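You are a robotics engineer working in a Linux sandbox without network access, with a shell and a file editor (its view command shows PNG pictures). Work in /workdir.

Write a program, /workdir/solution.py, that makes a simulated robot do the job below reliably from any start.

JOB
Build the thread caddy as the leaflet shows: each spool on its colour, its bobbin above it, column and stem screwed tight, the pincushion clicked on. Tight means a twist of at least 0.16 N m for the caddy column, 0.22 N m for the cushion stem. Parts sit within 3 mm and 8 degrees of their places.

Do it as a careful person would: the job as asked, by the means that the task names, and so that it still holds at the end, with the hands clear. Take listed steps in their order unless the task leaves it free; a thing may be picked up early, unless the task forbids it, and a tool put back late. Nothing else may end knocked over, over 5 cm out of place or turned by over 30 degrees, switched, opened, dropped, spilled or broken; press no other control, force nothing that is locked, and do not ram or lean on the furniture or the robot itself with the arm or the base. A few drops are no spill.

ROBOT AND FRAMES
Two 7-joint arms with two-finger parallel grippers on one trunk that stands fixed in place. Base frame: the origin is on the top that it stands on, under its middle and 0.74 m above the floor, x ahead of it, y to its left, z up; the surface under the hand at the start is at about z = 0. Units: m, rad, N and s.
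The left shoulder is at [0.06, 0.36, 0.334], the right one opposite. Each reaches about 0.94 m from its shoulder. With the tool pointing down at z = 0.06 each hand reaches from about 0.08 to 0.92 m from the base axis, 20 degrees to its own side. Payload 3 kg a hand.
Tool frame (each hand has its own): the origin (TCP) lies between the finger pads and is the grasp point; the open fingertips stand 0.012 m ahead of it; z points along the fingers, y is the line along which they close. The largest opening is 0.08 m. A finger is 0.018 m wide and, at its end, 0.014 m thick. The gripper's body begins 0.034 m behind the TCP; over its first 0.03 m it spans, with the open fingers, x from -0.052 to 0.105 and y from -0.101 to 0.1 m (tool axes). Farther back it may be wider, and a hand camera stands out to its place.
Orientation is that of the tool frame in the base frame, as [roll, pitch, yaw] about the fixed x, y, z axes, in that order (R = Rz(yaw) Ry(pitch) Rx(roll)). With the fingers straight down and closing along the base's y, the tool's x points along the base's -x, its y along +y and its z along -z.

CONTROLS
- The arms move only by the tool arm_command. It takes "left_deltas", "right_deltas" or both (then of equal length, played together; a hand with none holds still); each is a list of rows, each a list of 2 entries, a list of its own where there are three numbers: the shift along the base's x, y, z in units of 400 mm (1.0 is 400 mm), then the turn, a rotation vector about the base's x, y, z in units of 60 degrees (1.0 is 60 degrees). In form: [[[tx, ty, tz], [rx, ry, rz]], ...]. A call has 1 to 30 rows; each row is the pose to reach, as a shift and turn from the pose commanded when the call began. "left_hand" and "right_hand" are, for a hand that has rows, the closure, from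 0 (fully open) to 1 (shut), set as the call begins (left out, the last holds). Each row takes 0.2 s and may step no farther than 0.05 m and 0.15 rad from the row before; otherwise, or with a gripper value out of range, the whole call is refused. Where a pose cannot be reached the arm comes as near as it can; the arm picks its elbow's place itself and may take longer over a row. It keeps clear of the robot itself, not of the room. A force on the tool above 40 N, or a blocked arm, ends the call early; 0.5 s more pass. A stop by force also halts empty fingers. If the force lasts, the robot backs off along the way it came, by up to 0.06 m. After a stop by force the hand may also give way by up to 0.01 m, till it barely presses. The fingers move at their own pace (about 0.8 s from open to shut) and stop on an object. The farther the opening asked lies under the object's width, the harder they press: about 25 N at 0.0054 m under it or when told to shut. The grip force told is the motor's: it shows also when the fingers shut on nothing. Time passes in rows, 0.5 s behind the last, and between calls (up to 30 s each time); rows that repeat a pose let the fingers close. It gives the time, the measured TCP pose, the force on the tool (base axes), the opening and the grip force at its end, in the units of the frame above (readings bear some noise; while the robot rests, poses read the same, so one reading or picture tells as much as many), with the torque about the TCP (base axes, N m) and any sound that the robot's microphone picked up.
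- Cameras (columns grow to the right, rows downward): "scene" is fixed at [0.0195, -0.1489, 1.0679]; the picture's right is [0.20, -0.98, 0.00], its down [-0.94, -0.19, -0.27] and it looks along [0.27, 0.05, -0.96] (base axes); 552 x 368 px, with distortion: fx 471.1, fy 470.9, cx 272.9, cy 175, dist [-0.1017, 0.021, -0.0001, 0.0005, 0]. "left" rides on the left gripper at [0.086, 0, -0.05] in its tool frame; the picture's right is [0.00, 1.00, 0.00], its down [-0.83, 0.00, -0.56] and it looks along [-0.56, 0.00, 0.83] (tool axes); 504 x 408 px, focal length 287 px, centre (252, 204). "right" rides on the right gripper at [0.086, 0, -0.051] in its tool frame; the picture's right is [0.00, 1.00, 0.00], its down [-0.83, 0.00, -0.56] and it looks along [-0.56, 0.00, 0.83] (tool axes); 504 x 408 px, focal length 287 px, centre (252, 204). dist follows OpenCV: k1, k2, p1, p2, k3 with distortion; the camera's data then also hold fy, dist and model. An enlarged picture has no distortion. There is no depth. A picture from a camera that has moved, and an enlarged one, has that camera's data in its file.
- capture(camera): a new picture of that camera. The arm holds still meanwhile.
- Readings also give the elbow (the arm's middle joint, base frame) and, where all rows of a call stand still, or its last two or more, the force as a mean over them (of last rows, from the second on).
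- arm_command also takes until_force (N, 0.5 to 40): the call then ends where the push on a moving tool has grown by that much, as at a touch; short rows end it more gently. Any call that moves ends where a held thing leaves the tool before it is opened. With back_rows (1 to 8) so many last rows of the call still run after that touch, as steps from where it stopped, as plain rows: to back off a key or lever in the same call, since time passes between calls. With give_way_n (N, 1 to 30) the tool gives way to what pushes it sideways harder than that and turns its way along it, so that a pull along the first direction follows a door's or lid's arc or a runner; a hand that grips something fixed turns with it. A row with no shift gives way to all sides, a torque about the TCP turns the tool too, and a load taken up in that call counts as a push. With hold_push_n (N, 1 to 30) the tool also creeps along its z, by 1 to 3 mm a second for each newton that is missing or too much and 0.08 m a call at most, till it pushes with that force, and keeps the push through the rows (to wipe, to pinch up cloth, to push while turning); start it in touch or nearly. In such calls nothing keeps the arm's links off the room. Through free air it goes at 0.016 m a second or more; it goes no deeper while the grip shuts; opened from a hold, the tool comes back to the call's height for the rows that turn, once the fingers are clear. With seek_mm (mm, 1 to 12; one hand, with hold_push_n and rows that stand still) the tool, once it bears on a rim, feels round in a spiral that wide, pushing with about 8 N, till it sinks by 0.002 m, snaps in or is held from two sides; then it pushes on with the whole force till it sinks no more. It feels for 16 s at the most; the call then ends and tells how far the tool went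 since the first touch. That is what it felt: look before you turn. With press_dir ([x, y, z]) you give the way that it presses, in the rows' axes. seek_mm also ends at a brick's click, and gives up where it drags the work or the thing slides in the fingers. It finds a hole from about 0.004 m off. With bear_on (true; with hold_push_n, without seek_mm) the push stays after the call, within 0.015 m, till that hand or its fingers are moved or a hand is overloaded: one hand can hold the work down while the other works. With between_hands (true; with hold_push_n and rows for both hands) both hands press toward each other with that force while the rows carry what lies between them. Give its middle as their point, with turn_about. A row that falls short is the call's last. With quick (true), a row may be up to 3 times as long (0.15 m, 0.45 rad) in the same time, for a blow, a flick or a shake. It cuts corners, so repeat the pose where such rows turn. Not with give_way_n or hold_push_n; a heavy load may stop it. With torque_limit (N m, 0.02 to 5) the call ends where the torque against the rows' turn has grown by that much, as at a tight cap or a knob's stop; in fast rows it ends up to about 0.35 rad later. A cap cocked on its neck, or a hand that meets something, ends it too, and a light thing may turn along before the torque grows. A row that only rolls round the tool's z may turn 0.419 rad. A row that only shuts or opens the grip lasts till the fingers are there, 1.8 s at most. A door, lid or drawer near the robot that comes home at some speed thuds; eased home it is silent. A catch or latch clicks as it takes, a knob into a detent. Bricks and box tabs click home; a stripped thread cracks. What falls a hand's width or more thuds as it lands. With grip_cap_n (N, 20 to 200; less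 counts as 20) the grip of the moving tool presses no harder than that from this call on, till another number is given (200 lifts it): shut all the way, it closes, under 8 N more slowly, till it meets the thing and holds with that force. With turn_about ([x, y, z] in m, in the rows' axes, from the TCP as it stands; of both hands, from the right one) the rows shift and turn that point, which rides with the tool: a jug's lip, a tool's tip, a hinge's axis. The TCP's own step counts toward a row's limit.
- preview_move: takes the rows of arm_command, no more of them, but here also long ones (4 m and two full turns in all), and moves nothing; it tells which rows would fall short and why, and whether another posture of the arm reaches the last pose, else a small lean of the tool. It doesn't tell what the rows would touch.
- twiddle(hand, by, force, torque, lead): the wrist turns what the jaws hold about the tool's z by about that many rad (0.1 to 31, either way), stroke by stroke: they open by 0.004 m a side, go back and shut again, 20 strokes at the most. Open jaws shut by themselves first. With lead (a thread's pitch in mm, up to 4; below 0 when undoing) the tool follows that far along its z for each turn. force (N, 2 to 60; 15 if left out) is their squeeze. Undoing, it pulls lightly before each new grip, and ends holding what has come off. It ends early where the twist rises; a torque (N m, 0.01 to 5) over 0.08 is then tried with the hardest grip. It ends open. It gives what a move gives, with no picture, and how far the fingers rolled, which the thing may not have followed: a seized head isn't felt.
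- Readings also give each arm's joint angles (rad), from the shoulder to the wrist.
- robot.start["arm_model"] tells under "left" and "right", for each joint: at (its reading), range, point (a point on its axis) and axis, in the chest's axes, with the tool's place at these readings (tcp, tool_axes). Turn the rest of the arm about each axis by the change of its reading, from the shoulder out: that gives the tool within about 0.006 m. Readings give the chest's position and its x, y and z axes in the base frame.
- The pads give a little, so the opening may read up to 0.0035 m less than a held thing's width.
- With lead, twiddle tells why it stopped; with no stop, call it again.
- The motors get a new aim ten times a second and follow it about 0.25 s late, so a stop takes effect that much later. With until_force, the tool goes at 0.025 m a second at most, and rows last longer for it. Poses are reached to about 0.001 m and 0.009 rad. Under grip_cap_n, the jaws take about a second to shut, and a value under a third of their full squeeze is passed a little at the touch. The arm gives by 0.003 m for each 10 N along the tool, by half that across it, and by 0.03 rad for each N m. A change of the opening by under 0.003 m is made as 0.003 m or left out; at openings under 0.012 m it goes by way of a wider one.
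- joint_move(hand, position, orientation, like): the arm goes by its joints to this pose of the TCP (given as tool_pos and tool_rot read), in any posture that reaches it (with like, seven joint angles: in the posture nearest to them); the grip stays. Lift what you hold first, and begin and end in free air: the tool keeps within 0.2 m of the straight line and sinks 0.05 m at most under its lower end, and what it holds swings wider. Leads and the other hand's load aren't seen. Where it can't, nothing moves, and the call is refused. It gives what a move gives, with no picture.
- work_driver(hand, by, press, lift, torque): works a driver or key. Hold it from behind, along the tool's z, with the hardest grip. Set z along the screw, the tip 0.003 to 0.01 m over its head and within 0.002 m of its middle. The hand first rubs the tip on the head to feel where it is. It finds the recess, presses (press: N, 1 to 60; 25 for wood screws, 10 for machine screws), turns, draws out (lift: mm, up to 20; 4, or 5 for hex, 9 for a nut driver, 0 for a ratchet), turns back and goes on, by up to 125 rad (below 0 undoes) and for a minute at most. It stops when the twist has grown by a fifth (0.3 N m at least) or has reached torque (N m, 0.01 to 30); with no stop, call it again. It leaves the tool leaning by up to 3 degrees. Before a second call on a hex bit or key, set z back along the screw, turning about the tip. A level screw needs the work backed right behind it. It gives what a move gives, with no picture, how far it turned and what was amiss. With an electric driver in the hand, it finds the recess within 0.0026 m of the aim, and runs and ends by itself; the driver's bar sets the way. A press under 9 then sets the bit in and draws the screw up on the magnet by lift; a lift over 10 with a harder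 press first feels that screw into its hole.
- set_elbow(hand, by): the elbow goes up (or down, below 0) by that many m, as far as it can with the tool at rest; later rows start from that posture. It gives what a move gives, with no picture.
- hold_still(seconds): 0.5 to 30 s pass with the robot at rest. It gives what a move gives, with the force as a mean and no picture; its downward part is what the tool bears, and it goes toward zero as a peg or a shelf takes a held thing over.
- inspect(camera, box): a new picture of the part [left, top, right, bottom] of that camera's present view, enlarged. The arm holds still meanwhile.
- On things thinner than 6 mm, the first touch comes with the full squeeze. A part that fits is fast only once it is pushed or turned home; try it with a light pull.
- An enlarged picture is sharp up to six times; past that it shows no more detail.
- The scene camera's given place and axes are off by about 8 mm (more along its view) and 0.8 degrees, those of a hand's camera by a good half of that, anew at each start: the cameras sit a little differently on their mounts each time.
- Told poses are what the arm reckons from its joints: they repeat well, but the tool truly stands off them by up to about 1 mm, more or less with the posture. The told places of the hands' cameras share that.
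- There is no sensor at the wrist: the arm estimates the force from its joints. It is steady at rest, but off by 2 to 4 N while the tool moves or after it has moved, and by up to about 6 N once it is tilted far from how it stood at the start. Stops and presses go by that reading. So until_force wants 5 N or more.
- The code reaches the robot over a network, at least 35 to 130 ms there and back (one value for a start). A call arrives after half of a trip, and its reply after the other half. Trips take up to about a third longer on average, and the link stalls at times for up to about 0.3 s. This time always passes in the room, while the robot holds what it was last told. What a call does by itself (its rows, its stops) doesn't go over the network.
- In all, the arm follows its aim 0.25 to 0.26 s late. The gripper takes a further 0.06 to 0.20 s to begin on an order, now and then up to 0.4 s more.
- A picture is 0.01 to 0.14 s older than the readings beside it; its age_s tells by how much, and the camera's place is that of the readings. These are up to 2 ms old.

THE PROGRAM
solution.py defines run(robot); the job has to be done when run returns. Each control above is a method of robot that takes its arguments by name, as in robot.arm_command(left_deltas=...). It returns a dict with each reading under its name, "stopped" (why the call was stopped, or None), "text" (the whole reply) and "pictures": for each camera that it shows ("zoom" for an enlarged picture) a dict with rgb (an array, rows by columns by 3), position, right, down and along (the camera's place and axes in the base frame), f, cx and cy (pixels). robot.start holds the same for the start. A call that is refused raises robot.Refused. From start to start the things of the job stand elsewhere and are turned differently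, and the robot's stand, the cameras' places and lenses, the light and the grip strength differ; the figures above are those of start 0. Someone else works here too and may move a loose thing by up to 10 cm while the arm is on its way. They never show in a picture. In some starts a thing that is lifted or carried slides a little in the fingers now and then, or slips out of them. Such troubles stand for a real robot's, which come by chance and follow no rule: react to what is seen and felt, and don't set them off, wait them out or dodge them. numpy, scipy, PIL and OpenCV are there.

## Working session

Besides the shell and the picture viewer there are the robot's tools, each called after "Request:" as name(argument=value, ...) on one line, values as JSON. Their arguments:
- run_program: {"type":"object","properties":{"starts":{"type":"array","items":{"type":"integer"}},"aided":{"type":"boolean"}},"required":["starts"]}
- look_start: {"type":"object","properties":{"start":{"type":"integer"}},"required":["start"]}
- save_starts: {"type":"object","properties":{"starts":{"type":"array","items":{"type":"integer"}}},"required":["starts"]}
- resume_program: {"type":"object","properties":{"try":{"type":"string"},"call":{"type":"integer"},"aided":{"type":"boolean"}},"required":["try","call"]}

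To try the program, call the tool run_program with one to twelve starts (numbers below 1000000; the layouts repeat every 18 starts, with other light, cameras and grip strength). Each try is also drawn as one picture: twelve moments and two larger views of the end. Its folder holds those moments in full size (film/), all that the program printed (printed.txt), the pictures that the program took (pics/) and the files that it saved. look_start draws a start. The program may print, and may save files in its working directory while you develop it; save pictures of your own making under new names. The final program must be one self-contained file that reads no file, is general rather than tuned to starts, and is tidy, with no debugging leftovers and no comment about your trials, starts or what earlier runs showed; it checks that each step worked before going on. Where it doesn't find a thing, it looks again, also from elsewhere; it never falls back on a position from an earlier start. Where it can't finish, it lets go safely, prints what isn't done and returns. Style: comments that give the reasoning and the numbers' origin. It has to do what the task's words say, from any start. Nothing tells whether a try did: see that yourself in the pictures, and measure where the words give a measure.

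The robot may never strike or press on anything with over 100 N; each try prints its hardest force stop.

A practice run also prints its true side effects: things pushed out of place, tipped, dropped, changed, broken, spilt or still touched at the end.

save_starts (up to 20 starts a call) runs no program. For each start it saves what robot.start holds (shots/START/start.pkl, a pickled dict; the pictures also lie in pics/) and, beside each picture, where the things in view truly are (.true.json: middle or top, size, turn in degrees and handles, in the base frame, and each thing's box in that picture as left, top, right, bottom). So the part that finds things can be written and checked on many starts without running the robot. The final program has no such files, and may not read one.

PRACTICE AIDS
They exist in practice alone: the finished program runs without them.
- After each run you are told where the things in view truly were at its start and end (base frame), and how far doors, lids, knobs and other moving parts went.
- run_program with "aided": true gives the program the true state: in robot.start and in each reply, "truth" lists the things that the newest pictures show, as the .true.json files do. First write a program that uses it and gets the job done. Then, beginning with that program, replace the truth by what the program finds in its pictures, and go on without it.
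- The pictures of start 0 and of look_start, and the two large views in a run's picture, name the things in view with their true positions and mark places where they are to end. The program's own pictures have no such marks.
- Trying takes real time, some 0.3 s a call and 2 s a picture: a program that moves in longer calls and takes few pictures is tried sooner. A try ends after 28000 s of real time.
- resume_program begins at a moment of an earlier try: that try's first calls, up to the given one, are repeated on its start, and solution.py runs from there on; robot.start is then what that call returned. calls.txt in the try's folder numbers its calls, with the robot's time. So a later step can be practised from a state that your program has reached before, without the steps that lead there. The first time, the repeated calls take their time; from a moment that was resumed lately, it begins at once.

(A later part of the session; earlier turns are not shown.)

```bash
cd /workdir; cat src/30_find.py src/40_chain.py src/50_scene.py
```

```text
# ---------------------------------------------------------------- finding things

def search(view, part, rests):
    """Hints (score, pose) where the part may rest in one of these attitudes, the best
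    first. The picture is laid flat on the level of the part's top outline, where that
    outline has the same shape everywhere, and is correlated with it."""
    level = rests[0](part.middle if rests[0].lies else part.face * Z)[2]
    height = view.eye[2] - level
    size = max(0.5 * MM, 0.9 * height / view.f, part.radius / 45)
    corners = view.on_level(CORNERS[:4, 1:] * view.size, level)[:, :2]
    low = np.maximum(corners.min(0), view.eye[:2] - 1.4 * height)
    shape = ((np.minimum(corners.max(0), view.eye[:2] + 1.4 * height) - low) / size).astype(int)
    if shape.min() < 8:
        return []
    lens = np.array([[view.f, 0, view.centre[0]], [0, view.f, view.centre[1]], [0, 0, 1]])
    warp = lens @ view.camera.R.T @ np.c_[size * X, size * Y, np.r_[low, level] - view.eye]
    smooth = cv2.GaussianBlur(view.log, (0, 0), max(0.1, 0.5 * size * view.f / height - 0.4))
    flat = cv2.warpPerspective(smooth, warp, tuple(shape), flags=cv2.INTER_LINEAR | cv2.WARP_INVERSE_MAP,
                               borderValue=(np.nan,) * 3)
    field, scores = np.nan_to_num(edge_field(flat)), []
    for rest in rests:
        points, tangents = part.edges(rest, 10 * Z, size / 2)
        on_level = np.abs(rest(points)[:, 2] - level) < 3.5 * MM
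        points, tangents = rest(points[on_level])[:, :2], unit((tangents[on_level] @ rest.R.T)[:, :2])
        n = int(np.abs(points).max() / size) + 2
        cell = np.round(points / size).astype(int) + n
        stencil = np.zeros((2 * n + 1, 2 * n + 1, 2), np.float32)
        np.add.at(stencil, (cell[:, 1], cell[:, 0]), -doubled(tangents) / len(points))
        scores.append(cv2.matchTemplate(np.pad(field, ((n, n), (n, n), (0, 0))), stencil, cv2.TM_CCORR))
    best, which = np.max(scores, 0), np.argmax(scores, 0)
    apart = np.ones((int(part.radius / size) | 1,) * 2)
    peaks = np.argwhere((best == cv2.dilate(best, apart)) & (best > 0.2))
    if rests[0].lies:
        # Rims and the wood's grain have straight sides too, but no body between them that is unlike both neighbours.
        across = np.array([np.cross(Z, rest.axis)[:2] for rest in rests])
        beside = 1.9 * part.radius / size * across[which[tuple(peaks.T)]]
        body, *sides = sample(cv2.blur(np.nan_to_num(flat), (5, 5)), [peaks[:, ::-1] + k * beside for k in (0, -1, 1)])
        peaks = peaks[norm(sides - body).min(0) > 0.35]
    peaks = peaks[np.argsort(-best[tuple(peaks.T)])[:60]]
    return [(best[i, j], rests[which[i, j]].shifted(np.r_[low + size * np.array([j, i]), 0])) for i, j in peaks]


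def support(views, part, pose, others):
    """The agreement of the better half of the views that show enough of the part."""
    scores = np.array([agreement(v, part, pose, others) for v in views])
    scores = np.sort(scores[scores != 0])[::-1]
    return scores[:len(scores) // 2 + 1].mean() if len(scores) else 0.0


def confirm(views, part, pose, others):
    """Refines a rough pose in all the views that show it; gives its support and the pose."""
    showing = [v for v in views if v.shows(pose(part.middle)[None])[0]]
    near = [o for o in others if norm(o.pose.p - pose.p) < 0.2]
    pose = fit(showing, part, pose, [4 * MM, 4 * MM, 2 * MM, 0, 0, 0.15], near, window=3 * MM)
    return support(showing, part, pose, near), pose


def find(views, part, rests, others, count=1, possible=lambda point: True):
    """The best borne-out poses (support, pose) of things of this shape, at possible places clear of the others."""
    def hints(view):
        for score, pose in search(view, part, rests):
            middle = pose(part.middle)
            if possible(middle) and not any(o.covers(middle) for o in others):
                if not pose.lies or view.shows(middle[None], others)[0]:
                    yield score, pose

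    clusters, likeliest = [], [hint for view in views for hint in itertools.islice(hints(view), 2 * count + 4)]
    for score, pose in sorted(likeliest, key=lambda hint: -hint[0]):
        near = [c for c in clusters if norm(c[1](part.middle) - pose(part.middle)) < part.radius / 2]
        if near:
            near[0][0] += score
        else:
            clusters.append([score, pose])
    found = []
    for _, pose in sorted(clusters, key=lambda c: -c[0])[:count + 5]:
        found.append(confirm(views, part, pose, others))
    found.sort(key=lambda f: -f[0])
    middles = [pose(part.middle) for _, pose in found]
    return [f for i, f in enumerate(found) if all(norm(middles[i] - m) > part.radius for m in middles[:i])][:count]


def upright(yaws=(0,), z=0.002):
    return [Pose(z * Z, spin(Z, yaw)) for yaw in yaws]


def standing(part):
    return upright(np.radians(np.arange(0, 120, 8)) if part.keyed else (0,))


def fallen(part):
    """The ways in which it can lie on its side. It rests on its two widest
    rings, so the stem's cap lifts its axis by 8 degrees."""
    if part.kind in ("tier", "cushion"):
        return []
    slope, yaws = (0.14 if part.kind == "stem" else 0.0), np.radians(np.arange(0, 180 if part.colour else 360, 10))
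    poses = [Pose(0 * Z, spin(Z, yaw) @ spin(Y, np.pi / 2 - slope)) for yaw in yaws]
    return [resting(part, pose.shifted(-pose(part.middle)), 0.002) for pose in poses]


def resting(part, pose, level):
    return pose.shifted((level - pose(part.skin)[:, 2].min()) * Z)


def tint(views, points, normals, others=()):
    """The median colour at points of a surface, from the views that face them
    well enough, scaled so that brightness drops out."""
    rgb = [np.zeros((0, 3))]
    for view in views:
        facing = points[dot(unit(view.eye - points), normals) > 0.3]
        rgb.append(view.colours(facing[view.shows(facing, others)]))
    rgb = np.vstack(rgb)
    return np.median(rgb / (rgb.max(1, keepdims=True) + 1), 0) if len(rgb) else np.full(3, np.nan)


def thread_tint(views, part, pose, others):
    """A bobbin's ends have its colour; a spool shows it only on its side."""
    if part.kind == "bobbin":
        points = np.vstack([circle(6.7 * MM, h) for h in (0, part.length)])
        normals = np.repeat([-Z, Z], len(points) // 2, 0)
    else:
        points = np.vstack([circle(14 * MM, h * MM) for h in (16, 22, 28, 34)])
        normals = unit(points * [1, 1, 0])
    return tint(views, pose(points), normals @ pose.R.T, others)


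def unlike(tints, colours):
    """A table of how unlike each tint is to each colour. Sheen whitens a thread
    by its angle to the camera, so the hue counts for more than the saturation."""
    def code(rgb):
        chroma = np.asarray(rgb) @ np.array([[1, 0], [-0.5, 0.866], [-0.5, -0.866]])
        return np.c_[unit(chroma), norm(chroma)]
    return np.nan_to_num(norm(code(tints)[:, None] - code([TINTS[c] for c in colours])) ** 2, nan=1.0)


def by_dots(views, pose, pegs):
    """A base or tier fits its outline at several turns; the dots' colours tell the right one."""
    tints = [tint(views, pose(at + circle(8 * MM, 0)), Z) for at in pegs.values()]
    misfit = [np.trace(unlike(np.roll(tints, -k, 0), pegs)) for k in range(len(pegs))]
    return pose * Pose(0 * Z, spin(Z, 2 * np.pi * np.argmin(misfit) / len(pegs)))


def calibrate(views, base):
    """The error of a hand camera's mount, from its pictures of the base: the shift
    and turn for which they all show the base in one place. Also gives that place."""
    sightings = []
    for view in views:
        for score, pose in search(view, base, [Pose(0 * Z, base.pose.R)])[:1]:
            if score > 0.45 and norm(pose.p - base.pose.p) < 0.04:
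                pose = fit([view], base, pose, [0.01, 0.01, 0.01, 0.02, 0.02, 0.05], window=3 * MM)
                if agreement(view, base, pose) > 0.55:
                    sightings.append((view, match(view, base, pose, 0.5 * MM)))

    def errors(x):
        # A view is good to a thousandth of its distance; the task gives the mounts' errors as 5 mm and 0.5 degrees.
        pose = base.pose.nudged(np.r_[x[6:9], 0, 0, x[9]])
        for view, _ in sightings:
            view.set_mount(x[:6])
        seen = [misses(view, pose, m) * np.sqrt(6 / len(m[0])) / (0.001 * norm(view.told.p - base.pose.p))
                for view, m in sightings]
        return np.concatenate([*seen, x[:3] / (5 * MM), x[3:6] / 0.009, [pose.p[2] / (0.5 * MM)]])

    x = least_squares(errors, np.zeros(10), x_scale=1e-3).x
    for view in views:
        view.set_mount(x[:6])
    return x[:6], base.pose.nudged(np.r_[x[6:9], 0, 0, x[9]])


# ---------------------------------------------------------------- the arms' shape and reach

def angle_about(axis, a, b):
    return np.arctan2(dot(np.cross(a, b), axis), dot(a, b) - dot(a, axis) * dot(b, axis))


def two_turns(k1, k2, a, b, branch):
    """Angles for which spin(k1) spin(k2) a = b (Paden and Kahan's second problem)."""
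    c, n = k1 @ k2, np.cross(k1, k2)
    u = (dot(b, k1) - c * dot(a, k2)) / (1 - c * c)
    v = (dot(a, k2) - c * dot(b, k1)) / (1 - c * c)
    w = branch * np.sqrt((dot(a, a) - u * u - v * v - 2 * u * v * c) / (n @ n))
    between = u[..., None] * k1 + v[..., None] * k2 + w[..., None] * n
    return angle_about(k1, between, b), angle_about(k2, a, between)


class Chain:
    """An arm's kinematics, from the joint axes that robot.start tells."""

    def __init__(self, start, hand):
        model, chest = start["arm_model"][hand], np.array(start["chest position"])
        self.at = np.array(model["at"])
        self.low, self.high = np.array(model["range"]).T
        self.points, self.axes = np.array(model["point"]) + chest, unit(np.array(model["axis"]))
        self.tool = Pose(model["tcp"] + chest, Rotation.from_matrix(np.array(model["tool_axes"]).T).as_matrix())
        self.shoulder = self.points[1]

    def forward(self, q):
        """TCP, tool axes and joint points for one posture or many."""
        R, t, joints = np.eye(3), np.zeros(q.shape[:-1] + (3,)), []
        for i in range(7):
            joints.append(apply(R, self.points[i]) + t)
            R = R @ spin(self.axes[i], q[..., i] - self.at[i])
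            t = joints[-1] - apply(R, self.points[i])
        return apply(R, self.tool.p) + t, R @ self.tool.R, np.stack(joints, -2)

    def pose(self, q):
        return Pose(*self.forward(q)[:2])

    def postures(self, pose):
        """All postures for a tool pose. Once the last joint is chosen, the wrist's
        place fixes the elbow angle and the other joints follow in closed form."""
        last, wrist_branch, shoulder_branch = (
            g.ravel() for g in np.meshgrid(np.linspace(self.low[6], self.high[6], 200), [1, -1], [1, -1]))
        S, E, W, F = self.points[[1, 3, 5, 6]]
        k = self.axes
        R7 = pose.R @ self.tool.R.T
        R6 = R7 @ spin(k[6], self.at[6] - last)
        wrist = pose.p + R7 @ (F - self.tool.p) + apply(R6, W - F)
        a, b = S - E, W - E
        bend = angle_about(k[3], a, b)
        with np.errstate(invalid="ignore"):
            d4 = np.sign(bend) * np.arccos((a @ a + b @ b - norm(wrist - S) ** 2) / (2 * norm(a) * norm(b))) - bend
            R4 = spin(k[3], d4)
            d5, d6 = two_turns(k[4], k[5], apply(flip(R6), S - wrist), apply(flip(R4), a) - b, wrist_branch)
            R3 = R6 @ flip(R4 @ spin(k[4], d5) @ spin(k[5], d6))
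            d1, d2 = two_turns(k[0], k[1], k[2], apply(R3, k[2]), shoulder_branch)
            d3 = angle_about(k[2], k[3], apply(flip(spin(k[0], d1) @ spin(k[1], d2)) @ R3, k[3]))
        middle = (self.low + self.high) / 2
        q = middle + wrap(np.c_[d1, d2, d3, d4, d5, d6, last - self.at[6]] + self.at - middle)
        return q[self.slack(q) > 0.06]

    def slack(self, q):
        return np.minimum(q - self.low, self.high - q).min(-1)

    def strain(self, q):
        """0 for a relaxed posture: elbow up, wrist not rolled over, joints off their stops."""
        near_stop = np.clip(0.3 - np.minimum(q - self.low, self.high - q), 0, None)
        return 0.5 * q[..., 2] ** 2 + 0.2 * q[..., 4] ** 2 + 40 * (near_stop ** 2).sum(-1)

    def follow(self, q, pose):
        """The posture for the pose that is nearest to q; None if the arm would have to swing round."""
        postures = self.postures(pose)
        apart = norm(postures - q)
        return postures[apart.argmin()] if len(postures) and apart.min() < 1.2 else None

    def balls(self, q):
        """The links as balls (x, y, z, radius): the first seven are shoulder and upper
        arm, then come elbow, forearm and wrist. The joints' housings stand out sideways."""
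        _, R, joints = self.forward(q)
        S, knuckle, E, W, F = joints[[1, 2, 3, 5, 6]]
        across, turned = [], np.eye(3)
        for axis, angle in zip(self.axes, q - self.at):
            across.append(turned @ axis)
            turned = turned @ spin(axis, angle)
        limbs = ((S - 0.072 * across[1], S + 0.072 * across[1], 0.058, 3),
                 (0.75 * S + 0.25 * knuckle, knuckle, 0.06, 4),
                 (E - 0.055 * across[3], E + 0.055 * across[3], 0.058, 2),
                 (E, W + 0.078 * across[5], 0.053, 7),
                 (0.5 * (E + W), W, 0.05, 4),
                 (F - 0.107 * R[:, 2], F, 0.048, 3))
        return np.array([(*(a + (b - a) * k / (n - 1)), r) for a, b, r, n in limbs for k in range(n)])


# The hand in tool axes, measured in side views: palm, the box on its back,
# the slanted camera in two steps, its bar and the wrist's flange with its handle.
HAND_BOXES = np.array([[(-0.020, -0.101, -0.105), (0.020, 0.101, -0.034)],
                       [(-0.052, -0.016, -0.085), (-0.020, 0.016, -0.045)],
                       [(0.072, -0.020, -0.085), (0.108, 0.020, -0.058)],
                       [(0.072, -0.020, -0.058), (0.099, 0.020, -0.050)],
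                       [(0.020, -0.008, -0.100), (0.080, 0.008, -0.064)],
                       [(-0.045, -0.105, -0.160), (0.045, 0.105, -0.100)]])
AMPLE = 0.04  # more room than this makes no difference


def hand_boxes(gap):
    return np.vstack([HAND_BOXES, finger_boxes(gap)])


def lowest(tool, boxes):
    return (tool.p[2] + np.where(CORNERS, boxes[:, 1:], boxes[:, :1]) @ tool.R[2]).min()


def clearance(tool, boxes, balls, floor=-1.0):
    """Least distance, up to AMPLE, from boxes in tool axes to the balls and the floor."""
    bottom = lowest(tool, boxes)
    balls = balls[balls[:, 2] + balls[:, 3] > bottom - AMPLE]
    centres = np.ascontiguousarray(tool.local(balls[:, :3]).T, np.float32)
    middle, half = boxes.mean(1).astype(np.float32), ((boxes[:, 1] - boxes[:, 0]) / 2).astype(np.float32)
    outside = np.maximum(np.abs(centres - middle[..., None]) - half[..., None], 0)
    distance = np.sqrt(np.einsum("bin,bin->bn", outside, outside).min(0)) - balls[:, 3]
    return min(bottom - floor, distance.min(initial=AMPLE))


def gap_between(a, b):
    """Least distance, up to AMPLE, between two sets of balls."""
    b = b[b[:, 2] + b[:, 3] > (a[:, 2] - a[:, 3]).min() - AMPLE]
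    return (cdist(a[:, :3], b[:, :3]) - a[:, 3:] - b[:, 3]).min(initial=AMPLE)


def as_balls(points, radius=0.0):
    return np.c_[points, np.full(len(points), radius)]


# ---------------------------------------------------------------- what stands on the table

TRAY_FLOOR = 0.004
LARGE_FIRST = ("tier", "stem", "column", "cushion", "spool", "bobbin")  # a large part's detail can pass for a small one
FOUND = 0.5  # support; a part that is there has 0.6 to 0.9, a chance likeness up to 0.4
# The robot's own fixed parts: its post with foot, cross bar and head, and the arms' pedestals.
POST = np.vstack([as_balls(Solid([(60, 0), (60, 70)]).skin(0.01)),
                  as_balls(np.linspace((-0.1, 0, 0.1), (0.06, 0, 0.1), 9), 0.04),
                  as_balls(np.linspace((-0.01, 0, 0.12), (-0.14, 0, 0.65), 19), 0.045),
                  as_balls(np.linspace((-0.2, 0, 0.75), (-0.05, 0, 0.85), 3), 0.13)])
PEDESTAL = np.vstack([as_balls(Solid([(78, 0), (78, 140), (62, 165), (62, 330)], at=(0.004, 0.006, 0)).skin(0.01)),
                      as_balls(np.array(list(itertools.product(np.linspace(-0.15, 0.01, 17), (-0.087, 0.087),
                                                               (0.008, 0.02)))), 0.008),
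                      as_balls(np.linspace((-0.1, 0, 0.03), (-0.03, 0, 0.05), 5), 0.07)])
# Room that the hands leave free, in a tray's axes: behind the left one for the leaflet
# (A3, leaning back at 60 degrees), beside the right one for the heap of cloth.
LEAFLET_ROOM = np.array([(0.15 + 0.5 * s + max(0, s - 0.3), y, 0.87 * min(s, 0.3))
                         for s in np.arange(0, 0.4, 0.012) for y in np.arange(-0.26, 0.35, 0.015)])
CLOTH_ROOM = Solid([(125, 0), (115, 30), (65, 115)], at=(0.105, -0.28, 0)).skin(0.012)
# In the axes of the base as it is laid out: the table's corners, the edge of the counter beyond it (20 mm
# higher), and the room of the machines on that. They are up to 0.35 m high and at its ends reach its edge.
TABLE = np.array([(-0.45, -0.68), (0.46, 0.58)])
COUNTER_EDGE = np.array([(x, y, 0.015) for x in (0.5, 0.52, 0.54) for y in np.arange(-0.8, 0.2, 0.02)])
MACHINE_ROOM = np.array([(x, y, z) for x in (0.62, 0.7, 0.85) for y in np.arange(-1.0, 0.7, 0.08)
                         for z in (0.05, 0.135, 0.22) if x > 0.65 or not -0.56 < y < 0.16])


class Scene:
    def __init__(self, start):
        self.base = Part("base")
        self.base.fitted = True
        column = Part("column", None, self.base, BASE_TOP * Z, 0.009)
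        self.tier = Part("tier", None, column, COLUMN_TOP * Z, 0.034)
        stem = Part("stem", None, self.tier, HUB_TOP * Z, 0.008)
        cushion = Part("cushion", None, stem, CUSHION_SEAT * Z, 0.0065)

        def threads(anchor, pegs):
            return [Part(kind, colour, anchor, pegs[colour] + z * Z, PEG_LENGTH - z)
                    for kind, z in (("spool", 0), ("bobbin", SPOOL_LENGTH)) for colour in reversed(pegs)]

        self.parts = [column, *threads(self.base, LOWER), self.tier, stem, *threads(self.tier, UPPER), cushion]
        self.trays, self.fixed = [], POST
        self.pedestals = np.vstack([PEDESTAL + np.r_[Chain(start, hand).shoulder[:2], 0, 0] for hand in HANDS])
        self.table = None  # the base's pose in the first survey, from which the table is reckoned

    def things(self, but=None):
        return [p for p in (self.base, *self.parts) if p.pose is not None and p is not but]

    def near(self, point, but=None):
        """The things that could cover this point from a camera."""
        return [p for p in self.things(but) if norm((p.pose.p - point)[:2]) < 0.15 + p.radius]

    def balls(self, but=None):
        return np.vstack([self.fixed, *(as_balls(p.pose(p.skin)) for p in self.things(but) + self.trays)])

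    def floor(self, point):
        inside = any(np.all(np.abs(t.pose.local(point)[:2]) < Rim.half) for t in self.trays)
        return TRAY_FLOOR if inside else 0.0

    def in_the_open(self, point):
        """Whether the point is on the table, with nothing fixed around or above it."""
        at, fixed = self.table.local(point)[:2], np.vstack([self.fixed, self.pedestals])
        covered = norm((fixed[:, :3] - point)[:, :2]) < fixed[:, 3] + 8 * MM
        return np.all(at > TABLE[0]) and np.all(at < TABLE[1]) and not covered.any()

    @property
    def top_disc(self):
        return self.tier if self.tier.fitted else self.base

    @property
    def safe_level(self):
        """Hands travel above every loose part, since someone may have moved one."""
        if not self.table:
            return 0.29  # the leaflet is the tallest thing
        return max((p.skin[:, 2].max() for p in self.parts if not p.fitted), default=0.05)

    def assembly(self, piece):
        """A piece of the caddy with all that is fitted on it, as one part."""
        whole = piece.at(piece.pose)
        whole.solids = [solid.moved(piece.pose.local(p.pose(solid.at)))
                        for p in self.things() if p.fitted and p.rests_on(piece) for solid in p.solids]
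        return whole

    def move_caddy(self, piece, pose):
        """Takes a new measure of one piece of the caddy. All of it shifts along; what rests on the piece turns too."""
        old = piece.pose
        turned = spin(Z, bearing(pose.R[:, 0]) - bearing(old.R[:, 0]))
        for part in self.things():
            if part.fitted:
                R = turned if part.rests_on(piece) else np.eye(3)
                part.pose = Pose(pose.p + R @ (part.pose.p - old.p), R @ part.pose.R)

    def find_caddy(self, views):
        """Finds the caddy by its top disc, in the one view that shows it best: until the cameras are
        calibrated, views don't agree. If spools hide the dots, it is taken to have turned the least."""
        disc = self.top_disc
        disc.pose = disc.pose or Pose(0 * Z)
        pegs, whole = UPPER if disc is self.tier else LOWER, self.assembly(disc)
        turns = np.arange(-1, 1, 0.08) * np.pi / len(pegs)
        rests = upright(bearing(disc.pose.R[:, 0]) + turns, disc.pose.p[2])
        found = [(score * view.shows(pose(disc.skin)).mean(), pose, view)
                 for view in views for score, pose in find([view], whole, rests[::2], [])]
        _, pose, view = max(found, key=lambda f: f[0], default=(0, disc.pose, views[0]))
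        pose = max((Pose(pose.p, rest.R) for rest in rests), key=lambda p: agreement(view, whole, p))
        score, pose = confirm([view], whole, pose, [])
        if score < FOUND:
            raise Setback(f"the {disc.name} is not to be seen")
        if not any(p.fitted and p.colour and p.anchor is disc for p in self.parts):
            pose = by_dots(views, pose, pegs)
        self.move_caddy(disc, Pose(at_height(pose.p, disc.pose.p[2]), pose.R))

    def check(self, views):
        """Measures the caddy and the loose parts again, and forgets the places of those that are gone."""
        disc = self.top_disc
        score, pose = confirm(views, self.assembly(disc), disc.pose, [p for p in self.things() if not p.fitted])
        if score > FOUND:
            self.move_caddy(disc, Pose(at_height(pose.p, disc.pose.p[2]), pose.R))
        else:
            self.find_caddy(views)
        for part in self.things():
            if not (part.fitted or part.on_pin):
                score, pose = confirm(views, part, part.pose, self.things(part))
                part.pose = Pose(at_height(pose.p, part.pose.p[2]), pose.R) if score > FOUND else None

    def find_parts(self, views):
        """Finds the parts as they are laid out, standing."""
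        for kind in LARGE_FIRST:
            wanted = [p for p in self.parts if p.kind == kind]
            found = find(views, wanted[0], standing(wanted[0]), self.things(), len(wanted), self.in_the_open)
            # The cushion's plain round outline needs more support: a few other things have one like it.
            least = 0.75 if kind == "cushion" else FOUND
            self.assign(views, wanted, [pose for score, pose in found if score > least])

    def hunches(self, views, wanted):
        """Poses, standing or fallen, in which these parts of one kind may be; the likeliest first."""
        part = wanted[0]
        found = [f for rests in (standing(part), fallen(part)) if rests
                 for f in find(views, part, rests, self.things(), len(wanted) + 3, self.in_the_open)]
        return [resting(part, pose, self.floor(pose(part.middle)))
                for score, pose in sorted(found, key=lambda f: -f[0]) if score > 0.2]

    def assign(self, views, wanted, poses):
        """Tells which of these parts of one kind is in which pose, by their colours."""
        pairs = zip(poses, wanted)
        if poses and wanted[0].colour:
            twins = [wanted[0].at(pose) for pose in poses]
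            tints = [thread_tint(views, t, t.pose, [o for o in self.things() + twins if o is not t]) for t in twins]
            chosen = linear_sum_assignment(unlike(tints, [p.colour for p in wanted]))
            pairs = [(poses[i], wanted[j]) for i, j in zip(*chosen)]
        for pose, part in pairs:
            pose = resting(part, pose, self.floor(min(pose(part.skin), key=lambda point: point[2])))
            part.pose = by_dots(views, pose, UPPER) if part.keyed else pose

    def find_surroundings(self, views):
        """Finds the trays and fences off what stands around them. The leaflet's
        print can pass for a tray, but only the trays flank the base."""
        self.table = self.base.pose
        self.fixed = np.vstack([POST, as_balls(self.table(COUNTER_EDGE), 0.015),
                                as_balls(self.table(MACHINE_ROOM), 0.15)])
        tray, yaw = Part("tray"), bearing(self.base.pose.R[:, 0])
        found = find(views, tray, upright(yaw + np.radians(np.arange(-25, 26, 2.5)), 0), [self.base], 4)
        for side, room in ((1, LEAFLET_ROOM), (-1, CLOTH_ROOM)):
            for score, pose in found:
                ahead, beside, _ = self.base.pose.local(pose.p)
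                if score > 0.6 and abs(ahead) < 0.2 and 0.15 < side * beside < 0.45:
                    self.trays.append(tray.at(Pose(at_height(pose.p, 0), pose.R)))
                    self.fixed = np.vstack([self.fixed, as_balls(pose(room), 3 * MM)])
                    break
```

```bash
cd /workdir; cat src/60_arm.py src/75_look.py
```

```text
# ---------------------------------------------------------------- moving an arm

CAMERA, CAMERA_AXIS = np.array([0.086, 0, -0.05]), np.array([-0.56, 0, 0.83])  # in tool axes
# High up on its own side, where it is in no picture and in nobody's way. The shoulder
# itself faces the table's middle, so that its wide housing stands across the way there.
PARKED = np.array([0.65, -0.2, -1.55, 1.0, -0.2, 2.1, -0.8])
HAND_KEEPS, LINK_KEEPS = 0.017, 0.008  # the robot stops about this far short of itself
ELBOW_PLAY = 0.02  # elbow and forearm are squarer than balls, and in rows the arm picks its elbow's place itself
TOUCH = 7  # N; the force reading is off by up to 4 N while the arm moves


class Space:
    """What an arm has to keep clear of: the things on the table, and the robot with its other arm."""

    def __init__(self, arm, other_posture=PARKED, but=None):
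        self.chain, self.things = arm.chain, arm.scene.balls(but)
        hand = [*arm.other.chain.pose(other_posture)((0.02, 0, -0.07)), 0.115]
        self.robot = np.vstack([arm.scene.pedestals, arm.other.chain.balls(other_posture), hand])

    def room(self, q, boxes, floor=-1.0):
        """A posture's least clearances from the things, and from the robot beyond what it keeps anyway."""
        tool, links = self.chain.pose(q), self.chain.balls(q)
        padded = np.vstack([links[7:-3] + (0, 0, 0, ELBOW_PLAY), links[-3:]])
        things = min(clearance(tool, boxes, self.things, floor), gap_between(padded, self.things),
                     (padded[:, 2] - padded[:, 3]).min())
        robot = min(clearance(tool, boxes, np.vstack([self.robot, links[:7]])) - HAND_KEEPS,
                    gap_between(links[7:], self.robot) - LINK_KEEPS)
        return np.array([things, robot])


class Arm:
    def __init__(self, robot, hand, readings, scene):
        self.robot, self.hand, self.readings, self.scene = robot, hand, readings, scene
        self.chain = Chain(robot.start, hand)
        self.other = None
        self.mount = np.zeros(6)
        self.first_tool = self.tool
        self.load = self.hold = None  # the held part, and its pose in tool axes
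        self.aim = self.tool  # the pose last commanded, from which rows count
        self.shunned = []  # tool poses that it set out for without success
        self.heard = ""  # the sounds since it last gripped something

    def call(self, control, **arguments):
        try:
            reply = getattr(self.robot, control)(**arguments)
        except self.robot.Refused as refusal:
            raise Setback(f"{control} was refused: {refusal}") from None
        self.readings.update(reply)
        self.heard += reply["text"].partition("heard:")[2]
        return reply

    def read(self, name):
        return np.array(self.readings[f"{self.hand}_{name}"], float)

    @property
    def tool(self):
        return Pose(self.read("tool_pos"), Rotation.from_euler("xyz", self.read("tool_rot")).as_matrix())

    @property
    def q(self):
        return self.read("joint angles")

    @property
    def gap(self):
        return float(self.read("finger_gap"))

    @property
    def carried(self):
        """The load where it is now, as a list of one or none."""
        return [self.load.at(self.tool * self.hold)] if self.load else []

    def boxes(self):
        """The hand and its load."""
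        boxes = hand_boxes(self.gap)
        return boxes if self.load is None else np.vstack([boxes, load_box(self.load, self.hold)])

    def misgiving(self, tool):
        """A cost of up to 2 for each time that it failed at a tool pose like this one."""
        return sum(max(0, 2 - 4 * norm(rotvec(tool.R @ t.R.T))) for t in self.shunned if norm(tool.p - t.p) < 0.03)

    @contextmanager
    def attempt(self, tool):
        """If the way to this tool pose ends in a setback, the pose is shunned from then on."""
        self.shunned.append(tool)
        yield
        self.shunned.pop()

    def check_grip(self):
        if self.load and self.gap < 0.4 * thickness(self.load, self.hold):
            part, self.load = self.load, None
            raise Setback(f"the {part.name} is not in the fingers")

    # ---- short, straight moves

    def deltas(self, poses):
        return {f"{self.hand}_deltas": [[((pose.p - self.aim.p) / 0.4).tolist(),
                                         (rotvec(pose.R @ self.aim.R.T) / (np.pi / 3)).tolist()] for pose in poses]}

    def rows(self, poses, **options):
        """Goes through the poses in one call. Tells whether it reached the last."""
        stopped = self.call("arm_command", **self.deltas(poses), **options)["stopped"]
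        reached = not stopped and norm(poses[-1].p - self.tool.p) < 4 * MM
        self.aim = poses[-1] if reached else self.tool
        return reached

    def line(self, pose, step=0.025):
        way = self.aim.way_to(pose)
        n = int(np.clip(np.ceil(max(norm(way[:3]) / step, norm(way[3:]) / 0.08)), 1, 30))
        return [self.aim.nudged(k / n * way) for k in range(1, n + 1)]

    def check_way(self, poses):
        """An arm that can't follow its rows strays from them, which it must not do among the parts."""
        if "fall short" in self.call("preview_move", **self.deltas(poses))["text"]:
            raise Detour(f"the {self.hand} arm would fall short")

    def go(self, poses):
        if not self.rows(poses):
            raise Setback(f"the {self.hand} arm was stopped: {self.readings['stopped'] or 'it fell short'}")

    def move(self, pose):
        self.go(self.line(pose))

    def settle(self, pose):
        """A move ends within a millimetre; the joints' friction decides where. Another try may do better."""
        for _ in range(4):
            self.move(pose)
            if norm((pose.p - self.tool.p)[:2]) < 0.5 * MM:
                break
            self.aim = Pose(0.5 * (self.aim.p + self.tool.p), self.aim.R)

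    def feel(self, pose, step=0.005):
        """Goes down toward the pose until it touches something, and gives the height that is
        left. A stop counts as a touch only if a second try gets no farther."""
        for _ in range(4):
            start, before = self.aim, self.tool.p[2]
            self.rows(self.line(pose, step), until_force=TOUCH)
            if not self.readings["stopped"]:
                self.aim = pose  # also if the arm gives under a last, light touch
                break
            # After a stop the commanded pose lies on the line, as far along as the tool got.
            way = start.way_to(pose)
            self.aim = start.nudged(way * np.clip((self.tool.p[2] - start.p[2]) / min(way[2], -1e-6), 0, 1))
            self.check_grip()
            if before - self.tool.p[2] < 1.5 * MM:
                break
        return self.tool.p[2] - pose.p[2]

    def descend(self, pose):
        """Comes down among the parts by feel, for someone may just have moved one under the hand."""
        if self.feel(pose) > 2.5 * MM:
            raise Setback(f"the {self.hand} hand met something on its way down")

    def press(self, force):
        """Pushes straight down for 2 s; the push stays on."""
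        self.call("arm_command", **self.deltas([self.aim] * 10), hold_push_n=force, press_dir=[0, 0, -1])
        self.aim = Pose(at_height(self.aim.p, self.tool.p[2]), self.aim.R)

    def rise(self):
        """Straight up, until the hand and its load are clear of everything or the arm is at its end."""
        boxes, things = self.boxes(), self.scene.balls()
        poses = [self.aim.shifted(rise * Z) for rise in np.arange(0, 0.25, 0.01)]
        free = next((p for p in poses if clearance(p, boxes, things, self.scene.safe_level) > 0.014), poses[-1])
        if free is not poses[0]:
            self.rows(self.line(free, 0.025))

    def set_gap(self, gap):
        self.rows([self.aim], **{f"{self.hand}_hand": float(np.clip(1 - gap / 0.08, 0, 1))})

    # ---- long moves

    def free_route(self, goal):
        """A way through joint space: the direct one, else a higher one, else a roundabout one."""
        space, boxes, start = Space(self, self.other.q), self.boxes(), self.q

        def room(q):
            return space.room(q, boxes, self.scene.safe_level)

        def free(*route):
            return all(np.all(room(q) > margin) for q in divide(route, 0.04))

        # The ends may be tight, but the way between them is no tighter, and it never touches.
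        margin = np.clip(np.minimum(room(start), room(goal)) - 2 * MM, (1 * MM, -1), (0.018, 0.01))
        if free(start, goal):
            return [start, goal]
        for rise in (0.04, 0.08, 0.14, 0.22):
            ends = [self.chain.follow(q, self.chain.pose(q).shifted(rise * Z)) for q in (start, goal)]
            route = [start, *(q for q in ends if q is not None), goal]
            if free(*route):
                return route
        route = roundabout(start, goal, free, self.chain.low + 0.1, self.chain.high - 0.1)
        if route is None:
            raise Detour(f"no free way for the {self.hand} arm")
        return route

    def travel(self, goal):
        """Goes to a posture by a way that is clear of everything known, in hops so short that the
        robot's own path stays close to it. If the arm takes up another posture, the rest is planned anew."""
        self.rise()
        for _ in range(5):
            for q in divide(self.free_route(goal), 0.8):
                self.hop(q)
                if np.abs(self.q - q).max() > 0.3:
                    break
            if norm(q - goal) < 1e-6:
                return
        raise Detour(f"the {self.hand} arm does not keep to its way")

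    def hop(self, q):
        pose = self.chain.pose(q)
        try:
            reply = self.call("joint_move", hand=self.hand, position=pose.p.tolist(), like=q.tolist(),
                              orientation=Rotation.from_matrix(pose.R).as_euler("xyz").tolist())
        except Setback:
            # joint_move keeps a hand's width from the robot's own parts; rows may come nearer.
            poses = [self.chain.pose(between) for between in divide([self.q, q], 0.025)]
            for i in range(0, len(poses), 30):
                self.check_way(poses[i:i + 30])
                self.go(poses[i:i + 30])
            return
        self.aim = self.tool if reply["stopped"] else pose
        if reply["stopped"]:
            raise Setback(f"the {self.hand} arm was stopped: {reply['stopped']}")

    def park(self):
        if np.abs(self.q - PARKED).max() > 0.2:
            self.travel(PARKED)

    # ---- the hand's camera

    def view_from(self, tool):
        """The camera at this tool pose, for telling what it would show; the picture in it is the first one."""
        view = View(self.robot.start["pictures"][self.hand], self.hand, tool, self.gap, np.zeros(6))
        view.told = tool * self.first_tool.inverse() * view.told
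        view.set_mount(self.mount)
        return view

    def look(self, points=None):
        """The whole picture, or one enlarged round these points."""
        if points is None:
            picture = self.call("capture", camera=self.hand)["pictures"][self.hand]
        else:
            view = self.view_from(self.tool)
            low, high = (np.clip(end(view.project(points), 0), 0, view.size) for end in (np.min, np.max))
            # Pixels finer than 0.16 mm would only show how the parts differ from their models.
            least = max(1 / 6, 0.16 * MM / view.pixel_size(points).min())
            half = view.size / 2 * min(1, max(least, *(high - low + 12) / view.size))
            centre = np.clip((low + high) / 2, half, view.size - half)
            box = np.round(np.r_[centre - half, centre + half]).astype(int).tolist()
            picture = self.call("inspect", camera=self.hand, box=box)["pictures"]["zoom"]
        return View(picture, self.hand, self.tool, self.gap, self.mount)


def divide(route, step):
    """Postures along a route, at most `step` rad apart; the light last joint may turn thrice as far."""
    for a, b in zip(route, route[1:]):
        n = int(np.ceil(np.abs((b - a) / [1, 1, 1, 1, 1.5, 1.5, 3]).max() / step - 1e-6))
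        yield from (a + (b - a) * k / n for k in range(1, n + 1))


def roundabout(start, goal, free, low, high):
    """Grows random trees of free ways from both ends until they meet, then cuts the corners."""
    dice, trees = np.random.default_rng(0), ([[start]], [[goal]])
    for k in range(2000):
        tree, facing = trees[k % 2], trees[1 - k % 2]
        way = tree[dice.integers(len(tree))]
        way = [*way, np.clip(way[-1] + 0.25 * dice.normal(size=7), low, high)]
        if free(*way[-2:]):
            tree.append(way)
            rest = min(facing, key=lambda other: norm(other[-1] - way[-1]))
            if free(way[-1], rest[-1]):
                route = way + rest[::-1] if tree is trees[0] else rest + way[::-1]
                kept = [0]
                while kept[-1] < len(route) - 1:
                    ahead = range(len(route) - 1, kept[-1] + 1, -1)
                    kept.append(next((i for i in ahead if free(route[kept[-1]], route[i])), kept[-1] + 1))
                return [route[i] for i in kept]
    return None


def load_box(part, hold):
    points = hold(part.skin)
    return np.array([[points.min(0), points.max(0)]])


# ---------------------------------------------------------------- close looks

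FINE = 0.4 * MM  # half the width of an edge in an enlarged picture
# Agreement from close by: a part that is there has 0.6 to 0.95, a chance likeness
# up to 0.3, and a fit that has locked on some of the wrong edges up to 0.67.
CHANCE, SEEN, SURE = 0.3, 0.45, 0.69


def measure_level(view, part, expected, reach, spread, others):
    """Where a part is that can only have slid and turned on its support."""
    turning = part.keyed or expected.lies
    angles = np.arange(-0.26, 0.27, 0.02) if turning else [0]
    guesses = [expected.nudged(np.r_[0, 0, 0, 0, 0, angle]) for angle in angles]
    return measure(view, part, expected, guesses, lattice(reach, FINE * X, FINE * Y),
                   [reach, reach, spread, 0, 0, 0.2 * turning], others)


def recognise(view, part, hunch, others):
    """The pose of a lost part near the hunch, or None. It may be propped on a tray's rim or a neighbour."""
    level = measure_level(view, part, hunch, 8 * MM, 2 * MM, others)
    middle, floor = level(part.middle), hunch(part.skin)[:, 2].min()
    tilted = [Pose(middle, spin(toward(a), tilt) @ level.R) * Pose(-part.middle)
              for a in HEADINGS[::3] for tilt in (0.07, 0.14, 0.21, 0.3, 0.4)]
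    propped = measure(view, part, level, [resting(part, pose, floor) for pose in tilted],
                      lattice(5 * MM, FINE * X, FINE * Y), [5 * MM] * 3 + [0.2] * 3, others)
    score, pose = max((agreement(view, part, level, others), level),
                      (agreement(view, part, propped, others) - 0.08, propped), key=lambda option: option[0])
    return pose if score > FOUND else None


def surroundings(part, pose):
    """Points that frame the part with 12 mm to spare."""
    return pose(part.skin + 0.012 * unit(part.skin - part.middle))


def locate(arm, part, reach):
    """Measures a loose part from where the hand stands. If it isn't seen, it counts as lost."""
    view, expected = arm.look(surroundings(part, part.pose)), part.pose
    others = arm.scene.near(expected.p, part)
    part.pose = measure_level(view, part, expected, reach, 0.5 * MM, others)
    if agreement(view, part, part.pose, others) < SEEN:
        part.pose = None
        raise Setback(f"the {part.name} is not where it was")


def measure_hold(arm):
    """How the load sits in the fingers. It can only have slid or swung in the pads' plane;
    a wide search follows if a narrow one leaves doubt."""
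    arm.check_grip()
    part, tool, expected = arm.load, arm.tool, arm.tool * arm.hold
    view = arm.look(np.vstack([expected(part.skin), tool(circle(0.02, 0.01))]))
    spread = [3 * MM, 3 * MM if part.keyed else MM, 3 * MM, 0.005, 0.1, 0.1 if part.keyed else 0.005]
    closing, sight = tool.R[:, 1], unit(expected(part.middle) - view.eye)
    sideways = (fit([view], part, expected, spread, axes=tool.R).p - expected.p) @ closing * closing
    for reach, swing in ((0.005, 0.2), (0.014, 0.8)):
        guesses = [tool * Pose(0 * Z, spin(Y, angle)) * arm.hold for angle in np.arange(-swing, swing, 0.02)]
        shifts = sideways + lattice(reach, FINE * np.cross(sight, closing), 1.5 * MM * sight)
        pose = measure(view, part, expected, guesses, shifts, spread, axes=tool.R)
        if (score := agreement(view, part, pose)) > SURE:
            break
    # Dark wood over dark wood shows few edges, but those are enough to tell that it sits as before.
    if score < (CHANCE if part.apart(pose, expected) < 2.5 * MM else SEEN):
        raise Setback(f"the {part.name} is not seen in the fingers")
    arm.hold = tool.inverse() * pose


def tool_for(arm, place):
    """The tool pose that brings the load to the place; only a keyed part takes its turn about its own axis too."""
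    now = arm.tool * arm.hold
    axes = place.R if arm.load.keyed else shortest_turn(now.axis, place.axis) @ now.R
    return Pose(place.p, axes) * arm.hold.inverse()


def lookout(arm, start, points, others):
    """The free tool pose nearest to start from which neither the others nor the load hide the points."""
    space = Space(arm)
    shifts = [r * toward(a) + h * Z for r in np.arange(0, 0.11, 0.02) for a in HEADINGS[::3] for h in (0, 0.025, 0.05)]
    for pose in (start.shifted(shift) for shift in sorted(shifts, key=norm)):
        load = [arm.load.at(pose * arm.hold)] if arm.load else []
        if arm.view_from(pose).shows(points, others + load).all():
            q = arm.chain.follow(arm.q, pose)
            if q is not None and np.all(space.room(q, arm.boxes()) > (6 * MM, 0)):
                return pose
    return start


def measure_anchor(arm, part):
    """Measures the piece of the caddy that the part goes on, round the part's pin. The
    whole assembly can't be mistaken, but its parts have play; so the piece alone has the last word."""
    scene, anchor = arm.scene, part.anchor
    width = 0.035 + part.radius * part.on_pin  # wide enough to see past the part
    view = arm.look(part.home(np.vstack([circle(width, h) for h in (part.pin - 0.04, part.pin + 0.005)])))
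    disc = scene.top_disc
    whole = scene.assembly(disc)
    others = [p for p in scene.near(anchor.pose.p) if not (p.fitted and p.rests_on(disc))] + arm.carried
    for reach in (0.004, 0.012):
        # Its true height is known, but the arm's reckoning of it may be off by some 0.7 mm.
        pose = measure_level(view, whole, disc.pose.shifted(-scene.base.pose.p[2] * Z), reach, 0.7 * MM, others)
        if (score := agreement(view, whole, pose, others)) > SURE:
            break
    if score < SEEN:
        raise Setback(f"the {disc.name} is not where it was")
    scene.move_caddy(disc, pose)
    others = scene.near(anchor.pose.p, anchor) + arm.carried
    spread = [0.5 * MM, 0.5 * MM, 0.3 * MM, 0, 0, 0.01 * anchor.keyed]
    scene.move_caddy(anchor, fit([view], anchor, anchor.pose, spread, others, window=0.6 * MM))


def top_of(part):
    return part.home(circle(min(part.radius, 0.01), part.length, 8))


def look_at_pin(arm, part):
    """How the part sits on its pin, or None if it isn't there."""
    home, others = part.home, arm.scene.near(part.home.p, part)
    view = arm.look(surroundings(part, home))
    shifts = lattice(1.3 * MM, FINE * X, FINE * Y)[:, None] + lattice(6 * MM, FINE * Z)
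    pose = measure(view, part, home, [home], shifts.reshape(-1, 3),
                   [0.6 * MM, 0.6 * MM, 5 * MM, 0, 0, 0.1 * part.keyed], others)
    return pose if agreement(view, part, pose, others) > SEEN else None


def check_seat(arm, part):
    """Looks whether the part has come to sit on its place; if so, it counts as fitted."""
    arm.move(lookout(arm, arm.aim, top_of(part), arm.scene.near(part.home.p, part)))
    if part.kind in FASTENED:  # the work on it may have pushed the caddy along
        measure_anchor(arm, part)
    part.pose = look_at_pin(arm, part)
    if part.pose is None or norm(part.pose.p - part.home.p) > 2.5 * MM:
        raise Setback(f"the {part.name} does not sit on its place")
    part.pose, part.fitted = Pose(part.home.p, part.pose.R), True
```

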